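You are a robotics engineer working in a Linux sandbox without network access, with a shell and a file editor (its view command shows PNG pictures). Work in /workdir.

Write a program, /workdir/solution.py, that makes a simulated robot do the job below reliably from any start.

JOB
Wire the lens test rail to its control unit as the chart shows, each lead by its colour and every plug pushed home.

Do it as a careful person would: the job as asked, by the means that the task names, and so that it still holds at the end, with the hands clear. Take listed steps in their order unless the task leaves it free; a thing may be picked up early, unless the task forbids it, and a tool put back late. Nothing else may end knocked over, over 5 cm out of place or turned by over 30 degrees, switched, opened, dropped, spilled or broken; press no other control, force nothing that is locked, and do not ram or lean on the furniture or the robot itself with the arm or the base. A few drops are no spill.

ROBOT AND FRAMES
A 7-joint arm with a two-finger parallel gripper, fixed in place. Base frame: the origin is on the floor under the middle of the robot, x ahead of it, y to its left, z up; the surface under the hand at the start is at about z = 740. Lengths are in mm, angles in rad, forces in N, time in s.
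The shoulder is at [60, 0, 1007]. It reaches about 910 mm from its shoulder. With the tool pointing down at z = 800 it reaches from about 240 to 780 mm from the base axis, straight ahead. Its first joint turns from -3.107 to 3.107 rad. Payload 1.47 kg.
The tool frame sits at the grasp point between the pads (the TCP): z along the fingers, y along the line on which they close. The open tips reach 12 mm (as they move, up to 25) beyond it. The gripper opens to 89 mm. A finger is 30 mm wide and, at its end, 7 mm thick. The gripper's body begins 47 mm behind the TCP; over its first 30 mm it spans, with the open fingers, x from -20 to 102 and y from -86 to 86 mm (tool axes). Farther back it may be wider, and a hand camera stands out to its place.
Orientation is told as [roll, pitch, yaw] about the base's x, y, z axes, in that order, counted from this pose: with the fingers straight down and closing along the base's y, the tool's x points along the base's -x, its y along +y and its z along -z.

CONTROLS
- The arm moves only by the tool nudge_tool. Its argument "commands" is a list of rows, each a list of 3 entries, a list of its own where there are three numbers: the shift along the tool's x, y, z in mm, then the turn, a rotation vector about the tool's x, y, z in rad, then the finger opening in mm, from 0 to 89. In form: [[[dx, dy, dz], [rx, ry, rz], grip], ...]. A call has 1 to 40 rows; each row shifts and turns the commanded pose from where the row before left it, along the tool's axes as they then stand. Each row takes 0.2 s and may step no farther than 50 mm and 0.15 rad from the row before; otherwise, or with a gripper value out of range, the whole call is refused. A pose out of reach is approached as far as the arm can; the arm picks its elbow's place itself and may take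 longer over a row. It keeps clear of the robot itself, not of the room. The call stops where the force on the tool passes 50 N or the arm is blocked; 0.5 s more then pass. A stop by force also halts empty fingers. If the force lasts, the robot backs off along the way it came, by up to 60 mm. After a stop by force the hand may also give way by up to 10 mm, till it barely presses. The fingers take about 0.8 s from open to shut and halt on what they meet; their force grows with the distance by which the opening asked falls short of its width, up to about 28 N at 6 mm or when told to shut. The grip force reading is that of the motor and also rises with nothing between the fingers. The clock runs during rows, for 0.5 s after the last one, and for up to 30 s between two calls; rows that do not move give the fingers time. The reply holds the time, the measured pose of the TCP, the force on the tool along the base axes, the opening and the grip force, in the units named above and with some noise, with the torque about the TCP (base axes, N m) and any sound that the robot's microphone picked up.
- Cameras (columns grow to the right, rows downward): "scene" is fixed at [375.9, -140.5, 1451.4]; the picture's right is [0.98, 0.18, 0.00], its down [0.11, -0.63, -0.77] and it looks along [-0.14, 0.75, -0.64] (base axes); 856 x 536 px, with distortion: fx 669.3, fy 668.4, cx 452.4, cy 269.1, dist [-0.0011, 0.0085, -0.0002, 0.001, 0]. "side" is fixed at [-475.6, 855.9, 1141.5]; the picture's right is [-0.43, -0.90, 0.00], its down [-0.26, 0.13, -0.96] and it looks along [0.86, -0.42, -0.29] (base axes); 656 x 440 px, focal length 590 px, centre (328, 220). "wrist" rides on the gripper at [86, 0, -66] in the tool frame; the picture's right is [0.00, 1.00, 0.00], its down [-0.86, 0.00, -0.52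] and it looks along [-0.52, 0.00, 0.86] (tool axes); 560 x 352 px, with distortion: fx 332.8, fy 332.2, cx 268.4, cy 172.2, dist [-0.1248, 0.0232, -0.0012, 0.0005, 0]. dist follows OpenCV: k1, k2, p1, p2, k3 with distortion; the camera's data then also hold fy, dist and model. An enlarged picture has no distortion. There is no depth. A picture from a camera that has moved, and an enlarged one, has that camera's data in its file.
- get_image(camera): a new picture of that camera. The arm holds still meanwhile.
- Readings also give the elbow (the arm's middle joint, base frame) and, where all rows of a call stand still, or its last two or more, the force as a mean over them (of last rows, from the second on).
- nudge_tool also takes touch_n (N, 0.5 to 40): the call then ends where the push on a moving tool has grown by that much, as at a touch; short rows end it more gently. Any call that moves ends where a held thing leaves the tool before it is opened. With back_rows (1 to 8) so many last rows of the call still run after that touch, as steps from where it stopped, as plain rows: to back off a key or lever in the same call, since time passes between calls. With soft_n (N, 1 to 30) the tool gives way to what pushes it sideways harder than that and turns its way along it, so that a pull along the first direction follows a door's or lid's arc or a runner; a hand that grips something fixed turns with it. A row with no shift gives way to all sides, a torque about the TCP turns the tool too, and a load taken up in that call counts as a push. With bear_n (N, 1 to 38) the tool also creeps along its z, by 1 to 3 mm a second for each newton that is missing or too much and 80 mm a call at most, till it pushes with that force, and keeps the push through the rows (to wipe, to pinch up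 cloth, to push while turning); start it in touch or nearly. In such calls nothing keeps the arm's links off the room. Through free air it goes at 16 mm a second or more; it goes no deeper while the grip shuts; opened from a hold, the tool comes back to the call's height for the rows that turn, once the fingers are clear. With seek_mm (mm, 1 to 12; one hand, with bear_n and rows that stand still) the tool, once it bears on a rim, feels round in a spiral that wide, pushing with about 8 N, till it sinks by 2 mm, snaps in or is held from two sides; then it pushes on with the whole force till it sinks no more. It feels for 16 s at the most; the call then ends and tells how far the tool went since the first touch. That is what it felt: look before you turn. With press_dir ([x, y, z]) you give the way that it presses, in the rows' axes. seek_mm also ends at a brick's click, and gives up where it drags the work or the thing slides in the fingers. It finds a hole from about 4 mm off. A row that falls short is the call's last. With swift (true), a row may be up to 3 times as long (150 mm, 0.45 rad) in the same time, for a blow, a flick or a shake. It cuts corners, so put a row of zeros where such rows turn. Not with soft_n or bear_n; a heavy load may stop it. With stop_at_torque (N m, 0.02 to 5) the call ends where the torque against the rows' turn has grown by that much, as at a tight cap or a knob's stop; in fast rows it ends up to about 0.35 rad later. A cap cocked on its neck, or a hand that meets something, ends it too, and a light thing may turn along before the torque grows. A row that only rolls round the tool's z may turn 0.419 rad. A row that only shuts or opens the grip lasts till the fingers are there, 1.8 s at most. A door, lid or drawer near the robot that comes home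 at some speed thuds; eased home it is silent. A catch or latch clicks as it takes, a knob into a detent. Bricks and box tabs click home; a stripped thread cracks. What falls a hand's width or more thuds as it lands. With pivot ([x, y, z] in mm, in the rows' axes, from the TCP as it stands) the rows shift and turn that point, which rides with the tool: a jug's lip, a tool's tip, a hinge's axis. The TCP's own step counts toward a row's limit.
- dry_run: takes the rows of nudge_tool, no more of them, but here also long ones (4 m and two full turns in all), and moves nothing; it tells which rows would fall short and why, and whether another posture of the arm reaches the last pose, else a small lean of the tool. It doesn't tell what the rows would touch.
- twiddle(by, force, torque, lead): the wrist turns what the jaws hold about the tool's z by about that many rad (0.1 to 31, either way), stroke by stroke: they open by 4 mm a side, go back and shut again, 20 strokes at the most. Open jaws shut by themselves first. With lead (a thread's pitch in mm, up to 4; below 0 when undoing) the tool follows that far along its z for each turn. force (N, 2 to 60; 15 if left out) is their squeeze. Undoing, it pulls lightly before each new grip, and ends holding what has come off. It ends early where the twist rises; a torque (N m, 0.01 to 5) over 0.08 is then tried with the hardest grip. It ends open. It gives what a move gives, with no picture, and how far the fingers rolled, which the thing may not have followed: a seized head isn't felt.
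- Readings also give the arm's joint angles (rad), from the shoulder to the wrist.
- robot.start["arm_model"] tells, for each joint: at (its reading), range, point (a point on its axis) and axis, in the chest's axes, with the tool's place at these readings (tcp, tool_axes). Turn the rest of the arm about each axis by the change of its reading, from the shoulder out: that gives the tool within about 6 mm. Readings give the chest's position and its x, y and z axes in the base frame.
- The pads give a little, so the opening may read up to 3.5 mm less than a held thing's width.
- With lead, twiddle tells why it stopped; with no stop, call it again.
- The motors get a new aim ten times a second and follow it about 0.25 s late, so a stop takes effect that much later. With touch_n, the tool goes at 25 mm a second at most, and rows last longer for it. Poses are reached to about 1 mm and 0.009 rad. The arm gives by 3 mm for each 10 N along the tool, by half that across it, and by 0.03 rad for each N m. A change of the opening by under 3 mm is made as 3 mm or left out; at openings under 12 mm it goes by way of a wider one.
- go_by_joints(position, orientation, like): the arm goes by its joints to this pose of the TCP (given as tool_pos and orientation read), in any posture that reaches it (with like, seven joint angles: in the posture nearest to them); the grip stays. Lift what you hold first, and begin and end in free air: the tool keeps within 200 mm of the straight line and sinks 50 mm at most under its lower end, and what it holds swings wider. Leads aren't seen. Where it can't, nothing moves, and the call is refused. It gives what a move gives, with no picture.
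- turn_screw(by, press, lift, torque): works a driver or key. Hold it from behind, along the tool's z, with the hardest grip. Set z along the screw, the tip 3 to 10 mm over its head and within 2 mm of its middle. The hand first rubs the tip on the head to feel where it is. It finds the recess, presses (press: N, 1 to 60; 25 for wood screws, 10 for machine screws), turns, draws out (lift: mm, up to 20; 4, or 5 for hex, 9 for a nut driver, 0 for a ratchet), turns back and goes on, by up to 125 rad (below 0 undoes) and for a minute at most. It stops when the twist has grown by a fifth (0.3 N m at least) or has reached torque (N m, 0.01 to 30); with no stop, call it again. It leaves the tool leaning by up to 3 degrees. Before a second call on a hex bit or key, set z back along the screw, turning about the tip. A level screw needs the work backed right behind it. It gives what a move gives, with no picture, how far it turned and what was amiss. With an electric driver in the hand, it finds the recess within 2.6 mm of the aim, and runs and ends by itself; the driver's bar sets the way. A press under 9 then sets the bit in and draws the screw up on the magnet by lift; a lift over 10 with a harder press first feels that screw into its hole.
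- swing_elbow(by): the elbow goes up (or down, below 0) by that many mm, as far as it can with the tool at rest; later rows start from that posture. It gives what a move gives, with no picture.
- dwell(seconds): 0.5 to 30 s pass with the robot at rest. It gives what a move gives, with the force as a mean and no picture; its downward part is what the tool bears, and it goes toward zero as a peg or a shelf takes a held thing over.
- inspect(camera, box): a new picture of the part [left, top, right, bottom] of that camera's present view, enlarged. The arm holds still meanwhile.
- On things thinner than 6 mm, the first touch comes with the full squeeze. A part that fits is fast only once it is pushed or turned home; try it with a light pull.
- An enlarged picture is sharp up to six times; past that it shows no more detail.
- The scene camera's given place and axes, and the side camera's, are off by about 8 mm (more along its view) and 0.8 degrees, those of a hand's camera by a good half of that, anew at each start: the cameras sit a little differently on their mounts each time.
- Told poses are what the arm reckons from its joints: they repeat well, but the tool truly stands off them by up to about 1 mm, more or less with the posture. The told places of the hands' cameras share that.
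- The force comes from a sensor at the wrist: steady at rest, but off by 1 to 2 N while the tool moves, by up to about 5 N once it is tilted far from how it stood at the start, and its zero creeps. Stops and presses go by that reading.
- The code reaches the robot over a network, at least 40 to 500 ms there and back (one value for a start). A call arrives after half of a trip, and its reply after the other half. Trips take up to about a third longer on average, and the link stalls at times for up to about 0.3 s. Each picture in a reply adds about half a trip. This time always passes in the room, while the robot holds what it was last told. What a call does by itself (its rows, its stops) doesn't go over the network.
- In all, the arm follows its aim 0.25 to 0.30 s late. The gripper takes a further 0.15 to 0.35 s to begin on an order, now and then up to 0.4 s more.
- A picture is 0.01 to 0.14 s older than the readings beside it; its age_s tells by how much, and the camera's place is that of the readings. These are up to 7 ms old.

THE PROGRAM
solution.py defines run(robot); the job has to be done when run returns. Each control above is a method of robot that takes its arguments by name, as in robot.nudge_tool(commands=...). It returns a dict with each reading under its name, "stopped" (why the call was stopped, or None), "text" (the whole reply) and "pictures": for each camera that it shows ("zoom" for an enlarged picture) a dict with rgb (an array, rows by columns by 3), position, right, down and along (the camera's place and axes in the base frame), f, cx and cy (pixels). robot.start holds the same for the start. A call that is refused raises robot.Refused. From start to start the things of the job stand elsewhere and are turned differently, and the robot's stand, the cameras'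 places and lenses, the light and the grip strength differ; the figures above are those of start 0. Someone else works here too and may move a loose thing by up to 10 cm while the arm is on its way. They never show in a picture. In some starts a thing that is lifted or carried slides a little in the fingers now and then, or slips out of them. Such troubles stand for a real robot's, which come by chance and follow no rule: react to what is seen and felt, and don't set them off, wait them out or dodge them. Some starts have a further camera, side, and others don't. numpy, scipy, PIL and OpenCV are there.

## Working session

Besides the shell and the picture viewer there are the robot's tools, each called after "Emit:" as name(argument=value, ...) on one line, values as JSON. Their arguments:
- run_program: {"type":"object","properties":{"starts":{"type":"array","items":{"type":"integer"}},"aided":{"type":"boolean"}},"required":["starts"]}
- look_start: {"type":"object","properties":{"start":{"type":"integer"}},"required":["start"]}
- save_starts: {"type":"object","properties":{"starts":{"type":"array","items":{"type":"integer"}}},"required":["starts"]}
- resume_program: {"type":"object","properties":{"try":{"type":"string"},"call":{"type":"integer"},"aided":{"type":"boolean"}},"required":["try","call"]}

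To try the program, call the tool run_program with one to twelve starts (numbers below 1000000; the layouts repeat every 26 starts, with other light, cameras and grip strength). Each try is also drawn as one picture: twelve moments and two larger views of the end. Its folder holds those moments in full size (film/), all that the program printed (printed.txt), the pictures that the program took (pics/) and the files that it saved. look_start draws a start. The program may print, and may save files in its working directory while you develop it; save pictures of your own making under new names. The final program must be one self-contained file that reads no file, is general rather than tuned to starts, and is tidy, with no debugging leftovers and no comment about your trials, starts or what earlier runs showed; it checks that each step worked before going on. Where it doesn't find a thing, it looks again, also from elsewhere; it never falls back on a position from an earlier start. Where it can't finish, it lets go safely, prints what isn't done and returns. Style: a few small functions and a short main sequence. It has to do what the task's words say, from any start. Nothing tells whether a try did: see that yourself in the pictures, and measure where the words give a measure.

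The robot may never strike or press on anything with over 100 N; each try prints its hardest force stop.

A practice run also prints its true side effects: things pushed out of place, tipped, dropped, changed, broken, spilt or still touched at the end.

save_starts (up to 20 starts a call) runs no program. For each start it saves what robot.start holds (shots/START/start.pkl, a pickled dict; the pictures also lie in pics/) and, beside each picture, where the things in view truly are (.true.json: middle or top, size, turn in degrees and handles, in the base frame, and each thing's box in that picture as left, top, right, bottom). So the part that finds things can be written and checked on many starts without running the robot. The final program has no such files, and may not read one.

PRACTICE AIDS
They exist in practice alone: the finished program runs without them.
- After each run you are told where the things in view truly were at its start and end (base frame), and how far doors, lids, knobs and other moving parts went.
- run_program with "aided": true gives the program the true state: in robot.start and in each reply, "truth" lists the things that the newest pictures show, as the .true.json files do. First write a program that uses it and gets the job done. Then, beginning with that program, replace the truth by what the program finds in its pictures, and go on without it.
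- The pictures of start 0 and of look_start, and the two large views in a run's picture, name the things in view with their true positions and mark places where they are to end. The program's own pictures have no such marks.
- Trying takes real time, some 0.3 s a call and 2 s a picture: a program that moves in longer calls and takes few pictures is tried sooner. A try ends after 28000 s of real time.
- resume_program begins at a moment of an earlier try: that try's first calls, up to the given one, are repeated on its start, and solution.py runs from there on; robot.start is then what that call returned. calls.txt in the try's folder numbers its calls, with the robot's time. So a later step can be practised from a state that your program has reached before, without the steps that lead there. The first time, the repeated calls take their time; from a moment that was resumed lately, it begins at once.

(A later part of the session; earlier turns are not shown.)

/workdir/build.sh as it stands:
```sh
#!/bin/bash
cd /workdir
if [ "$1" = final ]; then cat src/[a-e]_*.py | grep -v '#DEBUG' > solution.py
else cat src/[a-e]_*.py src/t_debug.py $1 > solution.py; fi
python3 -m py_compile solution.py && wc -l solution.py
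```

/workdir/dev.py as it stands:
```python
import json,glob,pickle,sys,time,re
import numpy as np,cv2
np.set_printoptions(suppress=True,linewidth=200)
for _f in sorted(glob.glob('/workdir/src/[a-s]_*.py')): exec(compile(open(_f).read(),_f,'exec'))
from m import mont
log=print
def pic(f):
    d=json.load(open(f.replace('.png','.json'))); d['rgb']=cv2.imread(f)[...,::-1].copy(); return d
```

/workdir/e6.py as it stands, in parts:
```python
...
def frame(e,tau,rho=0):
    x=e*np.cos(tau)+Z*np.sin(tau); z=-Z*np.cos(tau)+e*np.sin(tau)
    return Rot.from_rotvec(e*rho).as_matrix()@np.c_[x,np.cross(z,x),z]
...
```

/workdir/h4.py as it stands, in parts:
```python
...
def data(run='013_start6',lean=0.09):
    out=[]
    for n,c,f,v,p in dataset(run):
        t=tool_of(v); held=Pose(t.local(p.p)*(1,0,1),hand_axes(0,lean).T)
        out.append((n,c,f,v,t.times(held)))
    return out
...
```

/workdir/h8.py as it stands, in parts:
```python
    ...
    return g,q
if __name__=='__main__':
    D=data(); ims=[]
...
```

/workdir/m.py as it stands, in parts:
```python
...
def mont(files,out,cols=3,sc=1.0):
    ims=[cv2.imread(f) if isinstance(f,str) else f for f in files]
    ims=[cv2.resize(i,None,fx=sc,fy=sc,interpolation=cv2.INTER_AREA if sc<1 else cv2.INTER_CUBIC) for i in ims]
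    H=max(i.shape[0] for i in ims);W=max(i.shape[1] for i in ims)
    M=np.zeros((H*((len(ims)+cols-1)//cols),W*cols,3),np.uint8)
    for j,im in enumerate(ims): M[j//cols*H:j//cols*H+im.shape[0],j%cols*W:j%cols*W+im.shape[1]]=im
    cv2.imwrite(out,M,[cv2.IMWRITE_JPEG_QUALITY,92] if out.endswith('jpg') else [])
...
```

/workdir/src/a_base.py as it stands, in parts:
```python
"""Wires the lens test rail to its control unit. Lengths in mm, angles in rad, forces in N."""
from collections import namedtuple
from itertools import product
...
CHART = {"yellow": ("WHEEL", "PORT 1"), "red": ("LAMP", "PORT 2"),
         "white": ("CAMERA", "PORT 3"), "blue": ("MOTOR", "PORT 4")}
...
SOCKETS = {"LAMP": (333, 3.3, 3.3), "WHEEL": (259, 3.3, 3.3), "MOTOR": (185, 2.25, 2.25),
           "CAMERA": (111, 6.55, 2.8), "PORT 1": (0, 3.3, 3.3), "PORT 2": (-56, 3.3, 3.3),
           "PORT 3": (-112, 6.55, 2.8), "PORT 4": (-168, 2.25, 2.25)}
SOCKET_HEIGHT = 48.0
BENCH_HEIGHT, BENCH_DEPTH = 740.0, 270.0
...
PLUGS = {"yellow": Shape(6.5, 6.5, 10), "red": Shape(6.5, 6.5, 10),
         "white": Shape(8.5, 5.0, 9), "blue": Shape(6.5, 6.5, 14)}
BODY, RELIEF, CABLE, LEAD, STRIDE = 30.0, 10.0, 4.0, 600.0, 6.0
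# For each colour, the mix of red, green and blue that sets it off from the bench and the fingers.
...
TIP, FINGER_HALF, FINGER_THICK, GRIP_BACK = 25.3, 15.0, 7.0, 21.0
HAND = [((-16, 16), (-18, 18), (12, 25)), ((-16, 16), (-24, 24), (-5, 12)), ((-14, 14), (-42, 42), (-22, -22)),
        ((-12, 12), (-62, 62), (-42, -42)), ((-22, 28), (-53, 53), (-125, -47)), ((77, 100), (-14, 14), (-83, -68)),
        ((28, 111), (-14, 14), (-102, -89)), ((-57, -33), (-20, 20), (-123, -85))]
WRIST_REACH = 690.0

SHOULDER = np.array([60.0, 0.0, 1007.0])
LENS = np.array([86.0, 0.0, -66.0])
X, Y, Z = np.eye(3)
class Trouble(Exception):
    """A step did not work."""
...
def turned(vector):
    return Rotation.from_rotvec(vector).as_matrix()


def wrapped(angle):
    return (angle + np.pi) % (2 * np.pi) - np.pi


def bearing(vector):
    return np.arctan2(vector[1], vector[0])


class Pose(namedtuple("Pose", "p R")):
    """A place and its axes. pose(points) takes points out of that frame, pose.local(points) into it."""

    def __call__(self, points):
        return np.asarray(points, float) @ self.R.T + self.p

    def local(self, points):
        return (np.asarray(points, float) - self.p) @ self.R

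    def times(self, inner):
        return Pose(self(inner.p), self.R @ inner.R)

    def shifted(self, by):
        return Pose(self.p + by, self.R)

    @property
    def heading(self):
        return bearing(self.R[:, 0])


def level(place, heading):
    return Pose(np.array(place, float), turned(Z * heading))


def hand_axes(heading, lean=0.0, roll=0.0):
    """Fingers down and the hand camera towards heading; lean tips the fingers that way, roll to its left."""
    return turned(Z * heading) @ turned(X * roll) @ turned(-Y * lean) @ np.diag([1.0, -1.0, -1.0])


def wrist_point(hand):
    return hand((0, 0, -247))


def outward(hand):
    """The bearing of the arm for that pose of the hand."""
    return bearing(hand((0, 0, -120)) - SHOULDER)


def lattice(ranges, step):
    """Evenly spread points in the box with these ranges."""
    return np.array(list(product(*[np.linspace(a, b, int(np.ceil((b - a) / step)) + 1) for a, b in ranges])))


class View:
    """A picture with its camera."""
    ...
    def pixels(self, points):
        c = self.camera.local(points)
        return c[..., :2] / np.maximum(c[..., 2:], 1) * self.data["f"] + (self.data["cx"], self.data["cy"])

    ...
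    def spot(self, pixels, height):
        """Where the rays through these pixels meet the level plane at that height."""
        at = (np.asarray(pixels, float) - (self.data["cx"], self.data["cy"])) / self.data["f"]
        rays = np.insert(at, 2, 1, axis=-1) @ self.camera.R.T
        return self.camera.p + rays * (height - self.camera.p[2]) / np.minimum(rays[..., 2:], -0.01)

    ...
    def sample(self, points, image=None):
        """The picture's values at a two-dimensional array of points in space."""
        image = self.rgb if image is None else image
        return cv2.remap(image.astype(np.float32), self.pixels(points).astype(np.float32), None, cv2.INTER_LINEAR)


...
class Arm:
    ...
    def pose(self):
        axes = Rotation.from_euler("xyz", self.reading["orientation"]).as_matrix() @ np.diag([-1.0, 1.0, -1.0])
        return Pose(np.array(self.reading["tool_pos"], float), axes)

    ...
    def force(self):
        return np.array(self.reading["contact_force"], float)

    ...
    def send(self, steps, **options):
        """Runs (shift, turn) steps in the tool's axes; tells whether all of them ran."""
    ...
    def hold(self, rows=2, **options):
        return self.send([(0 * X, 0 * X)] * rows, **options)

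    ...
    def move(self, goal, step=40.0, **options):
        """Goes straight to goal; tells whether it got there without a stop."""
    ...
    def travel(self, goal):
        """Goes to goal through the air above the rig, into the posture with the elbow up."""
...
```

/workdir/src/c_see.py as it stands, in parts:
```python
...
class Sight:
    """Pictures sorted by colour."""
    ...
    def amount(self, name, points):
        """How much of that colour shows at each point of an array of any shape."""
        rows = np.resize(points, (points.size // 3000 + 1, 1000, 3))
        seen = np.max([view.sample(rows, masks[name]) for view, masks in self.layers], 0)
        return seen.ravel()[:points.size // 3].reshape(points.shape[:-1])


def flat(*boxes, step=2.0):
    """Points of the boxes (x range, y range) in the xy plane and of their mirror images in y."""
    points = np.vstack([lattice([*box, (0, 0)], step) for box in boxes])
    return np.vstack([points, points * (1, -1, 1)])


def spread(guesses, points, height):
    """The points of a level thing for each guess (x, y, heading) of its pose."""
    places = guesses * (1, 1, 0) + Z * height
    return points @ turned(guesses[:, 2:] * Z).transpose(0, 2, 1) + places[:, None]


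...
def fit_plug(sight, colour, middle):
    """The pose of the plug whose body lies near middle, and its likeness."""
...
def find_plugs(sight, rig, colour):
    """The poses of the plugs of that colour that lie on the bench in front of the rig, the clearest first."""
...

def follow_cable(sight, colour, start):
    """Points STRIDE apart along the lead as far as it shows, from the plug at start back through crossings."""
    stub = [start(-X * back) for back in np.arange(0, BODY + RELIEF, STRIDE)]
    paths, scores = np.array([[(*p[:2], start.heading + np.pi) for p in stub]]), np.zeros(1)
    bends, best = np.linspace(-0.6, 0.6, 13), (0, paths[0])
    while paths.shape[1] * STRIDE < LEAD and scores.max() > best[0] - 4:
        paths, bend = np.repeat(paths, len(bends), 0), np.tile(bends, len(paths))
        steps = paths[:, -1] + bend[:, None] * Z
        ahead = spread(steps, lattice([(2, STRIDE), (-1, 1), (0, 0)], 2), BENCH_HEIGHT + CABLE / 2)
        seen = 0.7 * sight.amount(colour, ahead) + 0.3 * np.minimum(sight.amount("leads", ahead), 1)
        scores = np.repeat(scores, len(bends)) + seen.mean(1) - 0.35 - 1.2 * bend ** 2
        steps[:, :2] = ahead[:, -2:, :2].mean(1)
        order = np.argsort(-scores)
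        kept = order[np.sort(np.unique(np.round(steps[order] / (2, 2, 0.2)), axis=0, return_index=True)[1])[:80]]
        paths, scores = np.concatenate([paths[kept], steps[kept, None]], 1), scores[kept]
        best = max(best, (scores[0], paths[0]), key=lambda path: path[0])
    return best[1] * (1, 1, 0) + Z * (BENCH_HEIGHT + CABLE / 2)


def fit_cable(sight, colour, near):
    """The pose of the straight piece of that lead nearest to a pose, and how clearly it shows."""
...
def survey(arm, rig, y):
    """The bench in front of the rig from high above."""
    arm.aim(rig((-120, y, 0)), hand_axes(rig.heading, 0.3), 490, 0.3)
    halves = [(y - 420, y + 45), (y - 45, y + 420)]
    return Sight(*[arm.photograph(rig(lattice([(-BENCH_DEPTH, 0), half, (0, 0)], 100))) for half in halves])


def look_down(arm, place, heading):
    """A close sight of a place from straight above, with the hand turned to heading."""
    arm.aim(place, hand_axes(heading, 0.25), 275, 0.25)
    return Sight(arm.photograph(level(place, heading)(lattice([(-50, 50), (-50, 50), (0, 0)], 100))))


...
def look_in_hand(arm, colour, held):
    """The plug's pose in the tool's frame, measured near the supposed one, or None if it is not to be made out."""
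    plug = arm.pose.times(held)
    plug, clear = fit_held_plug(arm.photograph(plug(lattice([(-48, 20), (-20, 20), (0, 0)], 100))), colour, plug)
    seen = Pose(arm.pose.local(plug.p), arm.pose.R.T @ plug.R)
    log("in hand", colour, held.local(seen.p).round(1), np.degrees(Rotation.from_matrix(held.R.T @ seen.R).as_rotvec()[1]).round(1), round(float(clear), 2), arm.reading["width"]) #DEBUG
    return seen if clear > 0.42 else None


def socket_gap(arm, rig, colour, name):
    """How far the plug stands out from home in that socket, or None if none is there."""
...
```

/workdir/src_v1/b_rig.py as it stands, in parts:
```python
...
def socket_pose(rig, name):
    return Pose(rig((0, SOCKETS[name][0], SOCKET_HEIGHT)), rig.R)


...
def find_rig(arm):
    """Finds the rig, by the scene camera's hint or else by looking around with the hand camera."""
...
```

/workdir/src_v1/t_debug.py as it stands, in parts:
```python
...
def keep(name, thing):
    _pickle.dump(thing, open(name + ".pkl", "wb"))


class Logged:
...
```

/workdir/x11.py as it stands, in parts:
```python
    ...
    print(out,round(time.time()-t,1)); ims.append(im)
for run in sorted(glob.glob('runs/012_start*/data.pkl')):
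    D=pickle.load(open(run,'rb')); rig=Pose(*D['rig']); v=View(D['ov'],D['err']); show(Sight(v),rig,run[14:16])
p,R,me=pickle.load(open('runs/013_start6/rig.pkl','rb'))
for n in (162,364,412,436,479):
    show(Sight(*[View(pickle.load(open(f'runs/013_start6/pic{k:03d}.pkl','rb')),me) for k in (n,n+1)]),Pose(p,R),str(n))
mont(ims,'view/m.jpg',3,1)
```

View /workdir/view/m.jpg

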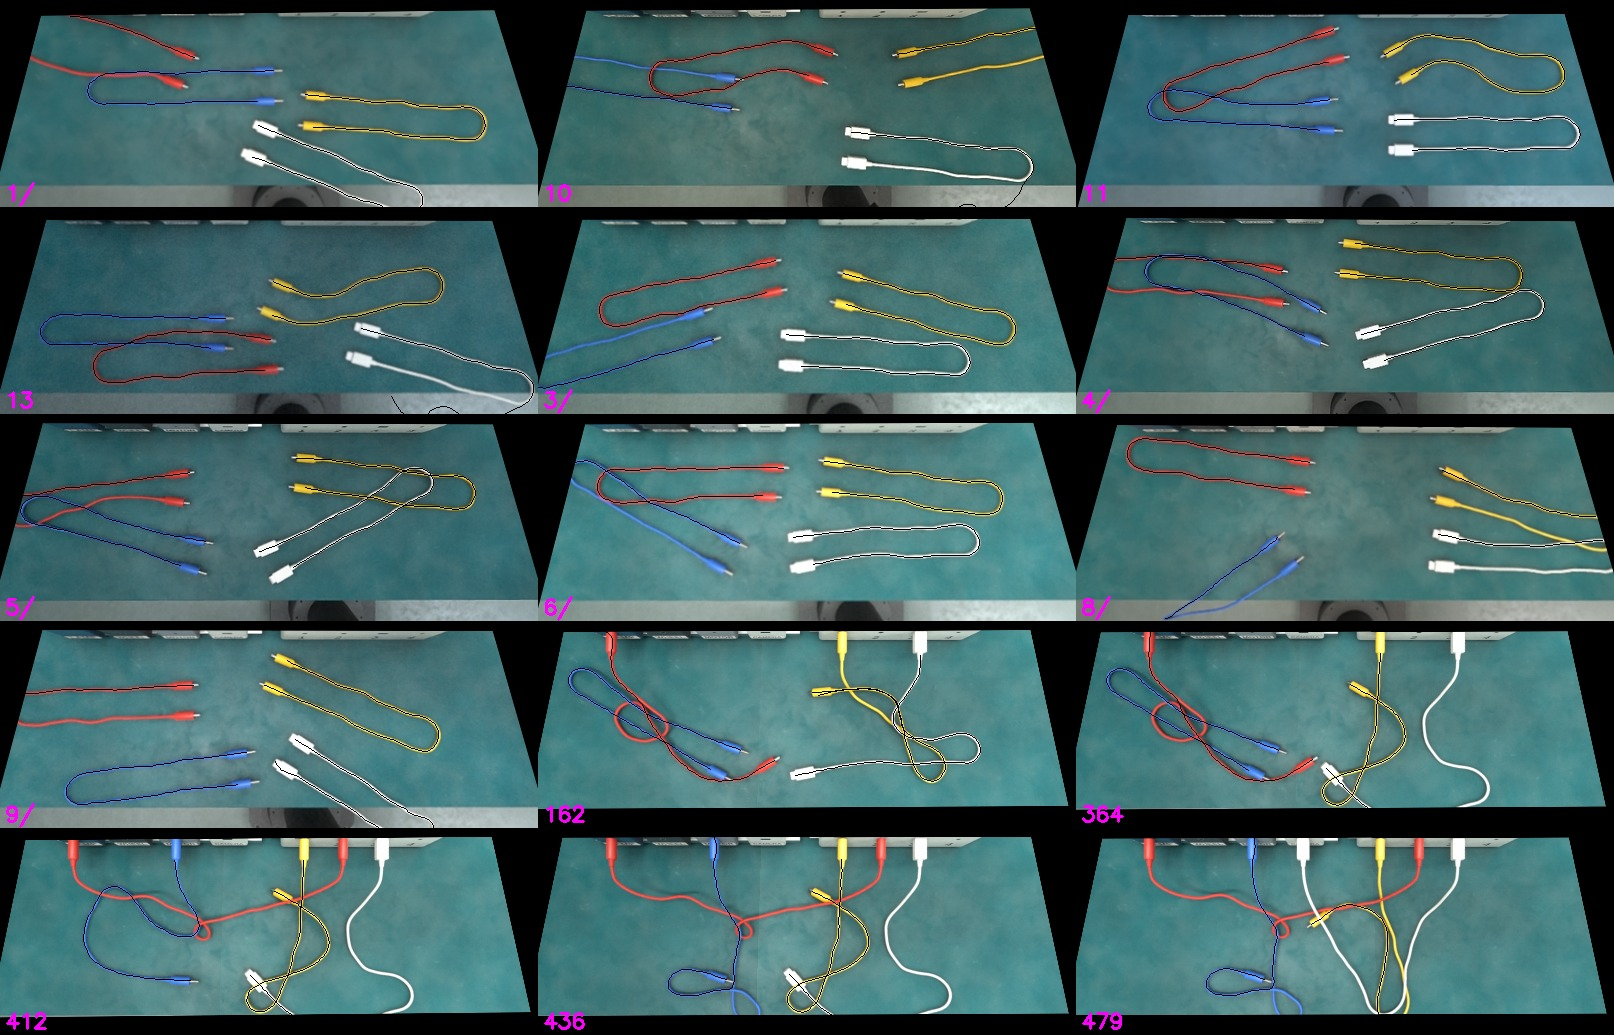

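```bash
cd /workdir && python3 - <<'E'
s=open('src/a_base.py').read()
s=s.replace("from collections import namedtuple","from collections import deque, namedtuple")
s=s.replace("LEAD, STRIDE = 30.0, 10.0, 4.0, 600.0","LEAD, STRIDE = 30.0, 10.0, 4.0, 610.0")
s=s.replace('''    @property
    def heading(self):''','''    @property
    def inverse(self):
        return Pose(-self.p @ self.R, self.R.T)

    @property
    def heading(self):''')
s=s.replace("WRIST_REACH = 690.0\n","WRIST_REACH = 690.0\n# The push that seats a plug, the most that is tried, and the pull on a lead at which the arm stops.\nPUSH, HARD_PUSH, TUG = 19.0, 26.0, 7.0\n")
open('src/a_base.py','w').write(s)
s=open('src/c_see.py').read()
s=s.replace("def follow_cable(sight, colour, start):","def follow_cable(sight, rig, colour, start):")
s=s.replace("as far as it shows, from the plug at start back through crossings.","from the plug at start, as far as it shows on the bench.")
s=s.replace("        scores = np.repeat(scores, len(bends)) + seen","        seen *= rig.local(ahead)[..., 0] > -BENCH_DEPTH\n        scores = np.repeat(scores, len(bends)) + seen")
s=s.replace("    seen = Pose(arm.pose.local(plug.p), arm.pose.R.T @ plug.R)\n","    seen = arm.pose.inverse.times(plug)\n")
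open('src/c_see.py','w').write(s)
E
cat > src/d_plan.py <<'E'


# ---------------------------------------------------------------- choosing what to take, where and how

# The state of the job: filled names the sockets that hold their plug, tried the places of the latest grips.
Job = namedtuple("Job", "arm rig filled tried")
# A loose end of a lead: its plug's pose (None if hidden), the lead's course from there and the socket it is for.
End = namedtuple("End", "colour plug line socket")
# A grip: the hand's pose with the fingertips on the bench, and half the width of what it takes.
Grip = namedtuple("Grip", "hand wide")
HAND_POINTS = np.vstack([lattice(box, 12) for box in HAND])


def opening_for(wide):
    return 2 * wide + 8


def grip_at(place, heading, lean, roll, wide):
    """The grip round place, on the axis of something that lies on the bench."""
    axes = hand_axes(heading, lean, roll)
    outer = opening_for(wide) / 2 + FINGER_THICK
    corners = lattice([(-FINGER_HALF, FINGER_HALF), (-outer, outer), (TIP, TIP)], 100) @ axes.T
    height = BENCH_HEIGHT - corners[:, 2].min()
    return Grip(Pose(place + axes[:, 2] * (height - place[2]) / axes[2, 2], axes), wide)


def within_reach(hand):
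    return np.linalg.norm(wrist_point(hand) - SHOULDER) < WRIST_REACH


def feasible(job, hand, margin=4):
    """Whether the arm reaches that pose of the hand, keeping off the rig and off the plugs in it."""
    x, y, z = job.rig.local(hand(HAND_POINTS)).T
    hits = (x > -margin) & (y > -215) & (y < 372) & (z < np.where(y > 65, 140, 105))
    for name in job.filled:
        hits |= (x > -BODY - RELIEF - 12) & (abs(y - SOCKETS[name][0]) < 14) & (abs(z - SOCKET_HEIGHT) < 12)
    return within_reach(hand) and abs(wrapped(hand.heading - outward(hand))) < 2.95 and not hits.any()


def has_room(sight, colour, grip):
    """Whether the fingers would come down on bare bench, with no other lead between them."""
    outer = opening_for(grip.wide) / 2 + FINGER_THICK + 1.5
    length = (-FINGER_HALF - 2.5, FINGER_HALF + 2.5)
    under, between = (grip.hand(flat((length, across)) + Z * (TIP - 3))
                      for across in ((grip.wide + sight.fringe, outer), (1, grip.wide + sight.fringe)))
    foreign = sight.amount("leads", between) - sight.amount(colour, between)
    return (sight.amount("bench", under) < 0.5).sum() < 3 and (foreign > 0.6).sum() < 4


def pin_is_free(sight, colour, plug):
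    """Whether no cable lies across the plug's front end."""
    wide, _, pin = PLUGS[colour]
    beside = plug(flat(((-4, pin - 3), (wide + sight.fringe,) * 2), step=1))
    return (sight.amount("bench", beside) < 0.5).sum() < 3


def times_tried(job, grip):
    return sum(np.linalg.norm(grip.hand.p - place) < 10 for place in job.tried)


def insertion_tilt(rig, colour, name):
    """The least lean and roll of the hand with which the arm reaches that socket."""
    socket = socket_pose(rig, name)
    side = np.sign(rig.R[:, 1] @ (socket.p - SHOULDER))
    tilts = [(0.09, 0), (0.09, 0.1), (0.09, 0.2), (0.14, 0.2), (0.14, 0.3), (0.18, 0.3), (0.18, 0.4), (0.24, 0.4)]
    for lean, roll in tilts:
        roll *= side * (colour != "white")
        axes = hand_axes(rig.heading, lean, roll)
        if within_reach(Pose(socket(X * (12 - GRIP_BACK)) - axes[:, 2] * (TIP - 4), axes)):
            break
    return lean, roll


def plug_grip(job, end):
    """The most upright grip that takes the plug as it has to be held for its socket, or None."""
    lean, _ = insertion_tilt(job.rig, end.colour, end.socket)
    rolls = (0,) if end.colour == "white" else (0, 0.1, -0.1, 0.2, -0.2, 0.3, -0.3)
    grips = (grip_at(end.plug(-X * GRIP_BACK), end.plug.heading, lean, roll, PLUGS[end.colour].wide) for roll in rolls)
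    return next((grip for grip in grips if feasible(job, grip.hand)), None)


def lies_ready(job, sight, end):
    """Whether the plug can be taken and put in from where it lies."""
    grip = end.plug and plug_grip(job, end)
    return bool(grip and times_tried(job, grip) < 2 and has_room(sight, end.colour, grip)
                and pin_is_free(sight, end.colour, end.plug))


def lead_grip(job, colour, part, back):
    """The most upright grip, either way round, on the part of a lead that is back from its plug's front, or None."""
    on_body = back <= BODY
    rolls = (0, 0.15, -0.15, 0.3, -0.3) if on_body and colour != "white" else (0, 0.1, -0.1)
    grips = (grip_at(part.p + Z * 4.5 * on_body, part.heading + flip, 0, roll, PLUGS[colour].wide if on_body else 3.5)
             for roll in rolls for flip in (0, np.pi))
    return next((grip for grip in grips if feasible(job, grip.hand)), None)


def free_part(job, sight, end):
    """The pose of the free part of a lead nearest to its plug, and how far back from the plug's front that is."""
    for index in range(1, min(len(end.line) - 2, 60)):
        back, chord = index * STRIDE, end.line[max(index - 2, 0)] - end.line[index + 2]
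        if BODY < back < BODY + FINGER_HALF + 3 or np.linalg.norm(chord) < 2.5 * STRIDE:
            continue
        part = level(end.line[index], bearing(chord))
        grip = lead_grip(job, end.colour, part, back)
        if grip and not times_tried(job, grip) and has_room(sight, end.colour, grip):
            return part, back
    return None


def free_place(job, sight, colour, start, back, hand):
    """Where to lay down a lead that hand holds back from its plug's front, if now it lies as start:
    the hand's pose there and the way that the plug then points."""
    places = job.rig(lattice([(-225, -75), (-200, 330), (0, 0)], 10))
    guesses = np.array([(x, y, start.heading + turn) for x, y, _ in places for turn in np.linspace(-1.2, 1.2, 7)])
    zones = [(flat(((-48, 16), (2, 22)), step=4), 1500), (flat(((-60, 28), (2, 36)), step=6), 300 + 3 * back),
             (flat(((-back - 18, -back + 18), (2, 16)), step=4), 500)]
    cost = sum(weight * (1 - sight.amount("bench", spread(guesses, zone, BENCH_HEIGHT + 3)).mean(1))
               for zone, weight in zones)
    holds = spread(guesses, -X[None] * back, BENCH_HEIGHT + CABLE)[:, 0]
    cost += 0.25 * np.linalg.norm(holds - start.p, axis=1) + 15 * abs(guesses[:, 2] - start.heading)
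    for name in job.filled & set(CHART[colour]):
        cost += 3 * np.maximum(np.linalg.norm(holds - socket_pose(job.rig, name).p, axis=1) + back + 130 - LEAD, 0)
    for index in np.argsort(cost):
        plug = level((*guesses[index, :2], BENCH_HEIGHT + CABLE), guesses[index, 2])
        laying = grip_at(holds[index], hand.heading + plug.heading - start.heading, 0, 0, 8).hand
        taking = grip_at(plug(-X * GRIP_BACK), plug.heading, 0.1, 0, 8).hand
        if feasible(job, laying, 10) and feasible(job, taking, 20):
            log("free place", job.rig.local(plug.p).round(), np.degrees(wrapped(plug.heading - job.rig.heading)).round(), cost[index].round()) #DEBUG
            return laying, plug.R[:, 0]
    raise Trouble("no free place on the bench")


def loose_ends(job, sight):
    """The loose plugs in sight, each with the socket that leaves its lead uncrossed."""
    ends = []
    for colour, names in CHART.items():
        names = [name for name in names if name not in job.filled]
        plugs = find_plugs(sight, job.rig, colour)[:len(names)] if names else []
        for plug in plugs:
            line = follow_cable(sight, job.rig, colour, plug)
            headings = np.unwrap([bearing(step) for step in np.diff(line[:70], axis=0)])
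            leftmost = headings[-1] - headings[0] - sum(np.tanh(plug.local(other.p)[1] / 30) for other in plugs)
            ends.append(End(colour, plug, line, names[0] if leftmost > 0 else names[-1]))
    return ends


def hidden_ends(job, sight):
    """The loose ends of half-wired leads, found by following each lead from its socket."""
    ends, view = [], sight.layers[0][0]
    for colour, names in CHART.items():
        for wired, name in (names, names[::-1]):
            if wired in job.filled and name not in job.filled:
                start = level(view.spot(view.pixels(socket_pose(job.rig, wired).p), BENCH_HEIGHT), job.rig.heading)
                line = follow_cable(sight, job.rig, colour, start)[::-1]
                unseen = max(int(LEAD / STRIDE) - len(line), 0)
                ends.append(End(colour, None, np.pad(line, ((unseen, 0), (0, 0)), "edge"), name))
    return ends


def course(job, end):
    """Roughly where the lead will lie once that end is in its socket."""
    start, *wired = [job.rig((-60, SOCKETS[name][0], 0)) for name in (end.socket, *job.filled & set(CHART[end.colour]))]
    span = (wired[0] if wired else end.line[:42][-1]) - start
    sag = 0.38 * np.sqrt((LEAD - 120) ** 2 - span @ span) if wired else 40
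    angles = np.linspace(0, np.pi, 40)[:, None]
    return start + span * (1 - np.cos(angles)) / 2 - job.rig.R[:, 0] * sag * np.sin(angles)


def in_best_order(job, ends):
    """First the ends whose leads will not come to lie on other plugs, and those that others would cover."""
    middles = np.array([end.line[3] for end in ends])
    apart = np.array([np.linalg.norm(course(job, end)[:, None] - middles, axis=2).min(0) for end in ends])
    covers = np.exp(-(apart / 40) ** 2) * (1 - np.eye(len(ends)))
    second = np.array([len(job.filled & set(CHART[end.colour])) for end in ends])
    return [ends[i] for i in np.argsort(covers.sum(1) - 0.3 * covers.sum(0) + 0.6 * second)]
E
cat > src/e_do.py <<'E'


# ---------------------------------------------------------------- handling

def rise(arm, by):
    arm.move(arm.pose.shifted(-arm.pose.R[:, 2] * by), step=25)


def let_go(arm, wide):
    arm.grip(opening_for(wide) + 2)
    rise(arm, 120)


def carry(arm, goal):
    """Takes what the fingers hold to goal, but stops if the lead gets taut or is lost; tells whether it got there."""
    return arm.reading["width"] > 0.4 and arm.move(goal, step=20, touch_n=TUG)


def close_on(arm, wide, widths):
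    """Shuts the fingers on something whose width must be within widths."""
    width = arm.grip(0)
    log("width", width) #DEBUG
    if not widths[0] <= width <= widths[1]:
        let_go(arm, wide)
        raise Trouble("the fingers did not take what they should")


def pinch(arm, grip, widths):
    """Lowers the open fingers until they touch the bench, and takes what lies between them."""
    arm.opening, down = opening_for(grip.wide), grip.hand.R[:, 2]
    arm.move(grip.hand.shifted(-down * 90))
    arm.move(grip.hand.shifted(-down * 24))
    if arm.move(grip.hand.shifted(-down * 6), step=5, touch_n=5):
        arm.move(grip.hand.shifted(down * 3), step=1, touch_n=3.5)
    log("touched", round(arm.pose.p[2] - grip.hand.p[2], 2)) #DEBUG
    if arm.pose.p[2] > grip.hand.p[2] + 2.3:
        rise(arm, 120)
        raise Trouble("the fingers came down on something")
    arm.send([(-Z * (0.9 + 0.3 * abs(arm.force[2])), 0 * X), (0 * X, 0 * X)])
    close_on(arm, grip.wide, widths)


def lay_down(arm, hand, run_up, wide):
    """Lays what the fingers hold on the bench, drawing it back by run_up on the way down to that pose of the hand."""
    if carry(arm, hand.shifted(Z * (arm.pose.p[2] - hand.p[2]) + run_up)):
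        carry(arm, hand.shifted(Z * 20))
    if arm.reading["width"] > 0.4:
        arm.move(arm.pose.shifted(Z * (hand.p[2] + 3 - arm.pose.p[2])), step=5, touch_n=4)
    let_go(arm, wide)


def haul(job, sight, end, part, back):
    """Lifts a plug that cannot be taken as it lies by that part of its lead, and lays it on free bench."""
    arm, grip = job.arm, lead_grip(job, end.colour, part, back)
    log("haul", end.colour, back, job.rig.local(part.p).round()) #DEBUG
    job.tried.append(grip.hand.p)
    close = look_down(arm, part.p, grip.hand.heading)
    part, clear = fit_cable(close, end.colour, part)
    grip = lead_grip(job, end.colour, part, back)
    if clear < 0.5 or not grip or not has_room(close, end.colour, grip):
        raise Trouble(f"the {end.colour} lead does not lie free where it was seen")
    hand, ahead = free_place(job, sight, end.colour, level(part.p, bearing(end.line[0] - part.p)), back, grip.hand)
    height = np.clip(back + 25, 75, 240)
    for name in job.filled & set(CHART[end.colour]):
        span = np.linalg.norm(part.p - socket_pose(job.rig, name).p)
        height = min(height, np.sqrt(max((LEAD - back - 80) ** 2 - span ** 2, 75 ** 2)))
    pinch(arm, grip, (0.5, 2 * grip.wide + 1.5))
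    carry(arm, arm.pose.shifted(-grip.hand.R[:, 2] * 70))
    carry(arm, arm.pose.shifted(Z * (height - 70)))
    lay_down(arm, hand, ahead * np.clip(back - 60, 0, height), grip.wide)


def pick_plug(job, end):
    """Looks closely at the plug and takes it; returns its pose in the tool's frame."""
    arm, colour, middle = job.arm, end.colour, end.plug(-X * BODY / 2)
    place = plug_grip(job, end).hand.p
    close = look_down(arm, middle, end.plug.heading)
    plug, likeness = fit_plug(close, colour, middle)
    end = end._replace(plug=plug)
    log("close", colour, end.socket, job.rig.local(plug.p).round(1), np.degrees(wrapped(plug.heading - job.rig.heading)).round(1), round(float(likeness), 2), *insertion_tilt(job.rig, colour, end.socket)) #DEBUG
    ready = likeness > 0.6 and lies_ready(job, close, end)
    job.tried.extend([place] * (1 if ready else 2))
    if not ready:
        raise Trouble(f"the {colour} plug does not lie free where it was seen")
    grip = plug_grip(job, end)
    pinch(arm, grip, (2 * grip.wide - 1.5, 2 * grip.wide + 1))
    return Pose(arm.pose.local(plug.p) * (1, 0, 1), hand_axes(0, insertion_tilt(job.rig, colour, end.socket)[0]).T)


def push_home(arm, socket, held, pin, seek=False):
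    """Pushes the held plug along the socket's axis and eases off again; tells whether it went home."""
    def push(rows, force, **options):
        arm.hold(rows, bear_n=force, press_dir=(arm.pose.R.T @ socket.R[:, 0]).tolist(), **options)
        log("push", force, socket.local(arm.pose(held.p)).round(1), (arm.force @ socket.R).round(1), arm.sounds) #DEBUG
        return -socket.local(arm.pose(held.p))[0]

    arm.sounds = ""
    gap = push(15, PUSH, **(dict(seek_mm=4, pivot=held(X * pin).tolist()) if seek else {}))
    if "snap" not in arm.sounds and gap < pin - 3:
        gap = push(15, HARD_PUSH)
    push(10, 1.5)
    return "snap" in arm.sounds or gap < 0.5


def plug_in(job, sight, end):
    """Takes the plug and pushes it home in its socket, or else lays it down in front of that."""
    arm, (wide, _, pin), socket = job.arm, PLUGS[end.colour], socket_pose(job.rig, end.socket)
    seated = socket.times(Pose(0 * X, turned(X * insertion_tilt(job.rig, end.colour, end.socket)[1])))
    inward, waiting = socket.R[:, 0], level(job.rig((-120, SOCKETS[end.socket][0], 0)), socket.heading)
    spare, _ = free_place(job, sight, end.colour, waiting, GRIP_BACK, waiting)
    held = pick_plug(job, end)
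    look_in_hand(arm, end.colour, held) #DEBUG
    stage = seated.times(held.inverse).shifted(Z * 30 - inward * 65)
    carry(arm, arm.pose.shifted(-arm.pose.R[:, 2] * 75))
    for seek in (False, True):
        held = carry(arm, stage) and look_in_hand(arm, end.colour, held)
        home = held and seated.times(held.inverse)
        if not home or not feasible(job, home, 1.5):
            break
        if all(arm.move(home.shifted(-inward * (pin + gap)), step=15) for gap in (14, 7, 4)):
            if push_home(arm, socket, held, pin, seek):
                job.filled.add(end.socket)
                return let_go(arm, wide)
            arm.move(arm.pose.shifted(-inward * (pin + 20)), step=4)
    lay_down(arm, spare, 0 * X, wide)
    if socket_gap(arm, job.rig, end.colour, end.socket) is not None:
        job.filled.add(end.socket)
    raise Trouble(f"the {end.colour} plug slipped, was held back or did not go into {end.socket}")


def press_again(job, colour, name, gap):
    """Takes a plug that stands out of its socket by gap, and pushes it home."""
    arm, (wide, _, pin), socket = job.arm, PLUGS[colour], socket_pose(job.rig, name)
    axes = hand_axes(job.rig.heading, *insertion_tilt(job.rig, colour, name))
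    hand = Pose(socket(-X * (gap + GRIP_BACK + 1)) - axes[:, 2] * (TIP - 8), axes)
    arm.opening = opening_for(wide) + 4
    arm.move(hand.shifted(-axes[:, 2] * 40))
    arm.move(hand, step=5, touch_n=4)
    close_on(arm, wide, (2 * wide - 1.5, 2 * wide + 1))
    push_home(arm, socket, arm.pose.inverse.times(socket.shifted(-socket.R[:, 0] * gap)), pin)
    let_go(arm, wide)


# ---------------------------------------------------------------- the job

def find_ends(job):
    """A sight of the bench and the loose ends in it; looks from elsewhere where it sees none."""
    for y, search in ((65, loose_ends), (250, loose_ends), (-120, loose_ends), (65, hidden_ends)):
        sight = survey(job.arm, job.rig, y)
        ends = search(job, sight)
        if ends:
            return sight, in_best_order(job, ends)
    raise Trouble("no loose plug seen")


def next_step(job):
    """Clears the foot of the rig of plugs first, then puts in a plug that lies ready, or else frees one."""
    sight, ends = find_ends(job)
    cramped = [end for end in ends if end.plug and not plug_grip(job, end)]
    ready = [end for end in ends if lies_ready(job, sight, end)]
    log("ends", *[f"{e.colour[0]}>{e.socket}{job.rig.local(e.line[0])[:2].round()}{'R' * any(e is r for r in ready)}{'C' * any(e is r for r in cramped)}" for e in ends]) #DEBUG
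    for end in cramped if ready else cramped + ends:
        free = free_part(job, sight, end)
        if free:
            return haul(job, sight, end, *free)
    if not ready:
        job.tried.clear()
        raise Trouble("no free place to take hold of a loose lead")
    plug_in(job, sight, ready[0])


def all_home(job):
    """Looks at every socket; presses in the plugs that stand out and strikes the empty sockets off."""
    gaps = {(colour, name): socket_gap(job.arm, job.rig, colour, name) for colour in CHART for name in CHART[colour]}
    print({name: None if gap is None else round(float(gap), 1) for (_, name), gap in gaps.items()}) #DEBUG
    amiss = {socket: gap for socket, gap in gaps.items() if gap is None or gap > 1.5}
    for (colour, name), gap in amiss.items():
        job.filled.discard(name)
        if gap is not None:
            job.arm.travel(Pose(socket_pose(job.rig, name)((-50, 0, 150)), hand_axes(job.rig.heading, 0.3)))
            press_again(job, colour, name, gap)
            job.filled.add(name)
    return not amiss


def run(robot):
    robot = Logged(robot) #DEBUG
    arm = Arm(robot)
    try:
        job = Job(arm, find_rig(arm), set(), deque(maxlen=10))
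    except Trouble as trouble:
        return print("Nothing is wired:", trouble)
    keep("rig", (job.rig.p, job.rig.R, arm.mount_error)) #DEBUG
    for _ in range(24):
        try:
            if len(job.filled) < len(SOCKETS):
                next_step(job)
            elif all_home(job):
                return print("All four leads are wired and every plug is home.")
        except Trouble as trouble:
            print("Trying again:", trouble)
            log("TROUBLE", trouble) #DEBUG
    print("Not done:", ", ".join(name for name in SOCKETS if name not in job.filled) or "a plug may not be home")
E
./build.sh && cat > x12.py <<'E'
from dev import *
import dev
dev.log=lambda *a:None
ims=[]
def show(S,rig,tag,filled=()):
    P=rig(np.dstack([*np.meshgrid(np.arange(30,-300,-1.6),np.arange(480,-380,-1.6),indexing='ij'),np.full((207,538),4.)]))
    im=np.uint8(np.max([v.sample(P) for v,_ in S.layers],0))[...,::-1].copy(); cv2.putText(im,tag,(5,200),0,0.7,(255,0,255),2)
    px=lambda p:np.int32(np.round((np.array([480,30])-rig.local(p)[...,[1,0]])/1.6))
    out=tag; t=time.time(); job=Job(None,rig,set(filled),deque())
    ends=in_best_order(job,loose_ends(job,S))
    for e in ends+(hidden_ends(job,S) if tag=='479' else []):
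        r=lies_ready(job,S,e); c=e.plug and not plug_grip(job,e)
        out+=f" {e.colour[0]}{rig.local(e.line[0])[0]:.0f}>{e.socket[0]+e.socket[-1]}{'' if r else 'C' if c else 'X'}"
        if not r:
            f=free_part(job,S,e)
            if f:
                part,back=f; out+=f'({back:.0f})'; g=lead_grip(job,e.colour,part,back)
                hand,ahead=free_place(job,S,e.colour,level(part.p,bearing(e.line[0]-part.p)),back,g.hand)
                cv2.circle(im,tuple(px(part.p)),8,(0,0,0),1); cv2.arrowedLine(im,tuple(px(hand.p)),tuple(px(hand.p+ahead*(back+10))),(0,255,0),1,tipLength=.1)
    print(out,round(time.time()-t,1)); ims.append(im)
if __name__=='__main__':
  for run in sorted(glob.glob('runs/012_start*/data.pkl')):
    D=pickle.load(open(run,'rb')); rig=Pose(*D['rig']); v=View(D['ov'],D['err']); show(Sight(v),rig,run[14:16])
  p,R,me=pickle.load(open('runs/013_start6/rig.pkl','rb'))
  F=['PORT 1','LAMP','PORT 3','MOTOR','PORT 2','CAMERA']
  for n,k in ((162,3),(364,3),(412,5),(436,5),(479,6)):
    show(Sight(*[View(pickle.load(open(f'runs/013_start6/pic{k:03d}.pkl','rb')),me) for k in (n,n+1)]),Pose(p,R),str(n),F[:k])
  mont(ims,'view/m.jpg',3,1)
E
python3 x12.py
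```

```text
1025 solution.py
1/ w-170>P3 r-61>LP y-121>P1 b-131>P4 r-106>P2X(174) b-83>MR y-169>WL w-216>CA 2.1
10 b-96>MRX(48) r-55>LP r-100>P2 y-57>P1 w-181>P3 w-229>CA y-103>WL b-143>P4 1.8
11 b-129>MR w-161>P3 r-17>LPC(144) y-57>P1C(6) y-98>WL b-177>P4 w-210>CA r-61>P2 2.3
13 r-181>LP b-147>MRX(48) y-89>P1 w-163>P3 y-134>WL w-210>CA b-194>P4X(48) r-227>P2 2.4
3/ w-174>P3 r-56>LP b-135>MRX(162) y-76>P1 y-122>WL b-181>P4 w-223>CA r-103>P2 2.0
4/ r-71>LPX w-173>P3 b-134>MR y-27>P1C r-123>P2 w-220>CA y-75>WL b-186>P4 1.9
5/ r-63>LP w-190>P3 w-232>CA y-87>WL y-40>P1C(246) b-173>MR r-111>P2 b-220>P4 2.2
6/ r-56>LP w-167>P3 b-176>MR y-45>P1 y-94>WL r-102>P2 w-216>CA b-219>P4 1.6
8/ r-47>LPC(6) r-94>P2 b-167>MR y-60>P1 w-162>P3 y-105>WL b-205>P4 w-212>CA 1.5
9/ w-159>P3 r-72>LP y-28>P1C(84) r-120>P2 w-200>CA b-179>MR b-227>P4 y-72>WL 1.7
162 b-176>MR b-219>P4X(228) w-216>CA r-192>P2 y-84>WL 2.2
364 b-176>MR b-219>P4X(228) w-205>CAX r-191>P2 y-71>WLX(6) 2.3
412 w-205>CAX b-214>P4 y-70>WLX(84) 1.2
436 w-203>CAX b-212>P4X(30) y-71>WLX(84) 2.0
479 b-211>P4X(24) y-123>WLX(204) y-264>WLX b-92>P4X(84) 2.2
```

View /workdir/view/m.jpg

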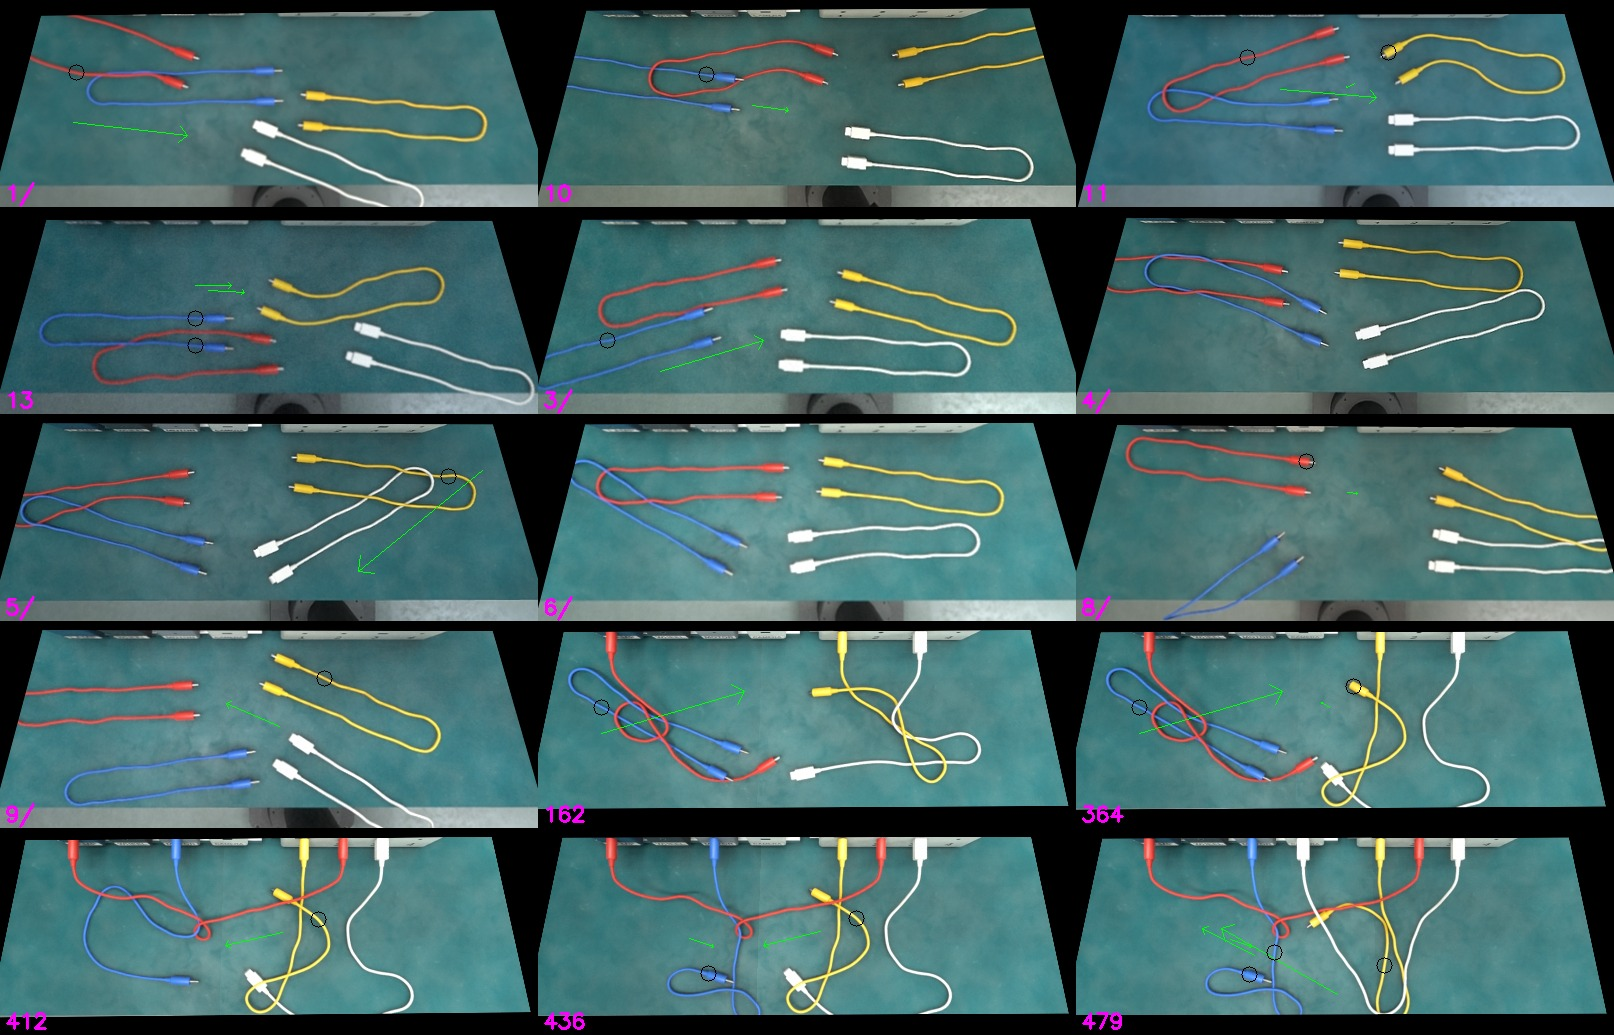

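```bash
cd /workdir && python3 - <<'E'
s=open('src/d_plan.py').read()
a=s.index('def lead_grip'); b=s.index('def free_part')
s=s[:a]+'''def lead_grip(job, sight, colour, part, back):
    """The most upright free grip on the part of a lead that is back from its plug's front, or None."""
    on_body = back <= BODY
    rolls = (0, 0.15, -0.15, 0.3, -0.3) if on_body and colour != "white" else (0, 0.1, -0.1)
    for wide in (PLUGS[colour].wide,) if on_body else (3.5, 7.5):
        grips = (grip_at(part.p + Z * 4.5 * on_body, part.heading + flip, 0, roll, wide)
                 for roll in rolls for flip in (0, np.pi))
        grip = next((grip for grip in grips if feasible(job, grip.hand)), None)
        if grip and has_room(sight, colour, grip):
            return grip
    return None


'''+s[b:]
s=s.replace('''        grip = lead_grip(job, end.colour, part, back)
        if grip and not times_tried(job, grip) and has_room(sight, end.colour, grip):
''','''        grip = lead_grip(job, sight, end.colour, part, back)
        if grip and not times_tried(job, grip):
''')
s=s.replace("min(len(end.line) - 2, 60)","min(len(end.line) - 2, 75)")
open('src/d_plan.py','w').write(s)
s=open('src/e_do.py').read()
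a=s.index('def haul'); b=s.index('def pick_plug')
s=s[:a]+'''def haul(job, sight, end, part, back):
    """Lifts or drags a plug that cannot be taken as it lies, by that part of its lead, onto free bench."""
    arm, hand = job.arm, lead_grip(job, sight, end.colour, part, back).hand
    log("haul", end.colour, back, job.rig.local(part.p).round()) #DEBUG
    job.tried.append(hand.p)
    close = look_down(arm, part.p, hand.heading)
    part, clear = fit_cable(close, end.colour, part)
    grip = lead_grip(job, close, end.colour, part, back)
    if clear < 0.5 or not grip:
        raise Trouble(f"the {end.colour} lead does not lie free where it was seen")
    height = np.clip(back + 25, 75, 260)
    for name in job.filled & set(CHART[end.colour]):
        span = np.linalg.norm(part.p - socket_pose(job.rig, name).p)
        height = min(height, np.sqrt(max((LEAD - back - 80) ** 2 - span ** 2, 75 ** 2)))
    drag, lying = np.clip(back - height - 30, 0, 120), level(part.p, bearing(end.line[0] - part.p))
    hand, ahead = free_place(job, sight, end.colour, level(lying(-X * drag), lying.heading), back - drag, grip.hand)
    pinch(arm, grip, (0.5, 2 * grip.wide + 1.5))
    if carry(arm, arm.pose.shifted(-grip.hand.R[:, 2] * 70)) and height > 80:
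        carry(arm, arm.pose.shifted(Z * (height - 70)))
    lay_down(arm, hand, ahead * np.clip(back - 60, 0, height) * (drag == 0), grip.wide)


'''+s[b:]
s=s.replace("    for end in cramped if ready else cramped + ends:","    for end in cramped if ready else cramped + ends + hidden_ends(job, sight):")
open('src/e_do.py','w').write(s)
E
sed -i 's/g=lead_grip(job,e.colour,part,back)/g=lead_grip(job,S,e.colour,part,back)/; s/if tag==.479. else/if tag=="412" else/' x12.py && python3 x12.py | grep "^4\|^5\|^3" && ./build.sh
```

```text
3/ w-174>P3 r-56>LP b-135>MRX(162) y-76>P1 y-122>WL b-181>P4 w-223>CA r-103>P2 1.8
4/ r-71>LPX w-173>P3 b-134>MR y-27>P1C(276) r-123>P2 w-220>CA y-75>WL b-186>P4 1.9
5/ r-63>LP w-190>P3 w-232>CA y-87>WL y-40>P1C(246) b-173>MR r-111>P2 b-220>P4 2.0
364 b-176>MR b-219>P4X(228) w-205>CAX r-191>P2 y-71>WLX(6) 2.2
412 w-205>CAX b-214>P4 y-70>WLX(84) y-79>WLX(60) w-265>CAX(264) b-214>P4X(6) 2.6
436 w-203>CAX b-212>P4X(30) y-71>WLX(84) 1.5
479 b-211>P4X(24) y-123>WLX(138) 1.2
1030 solution.py
```

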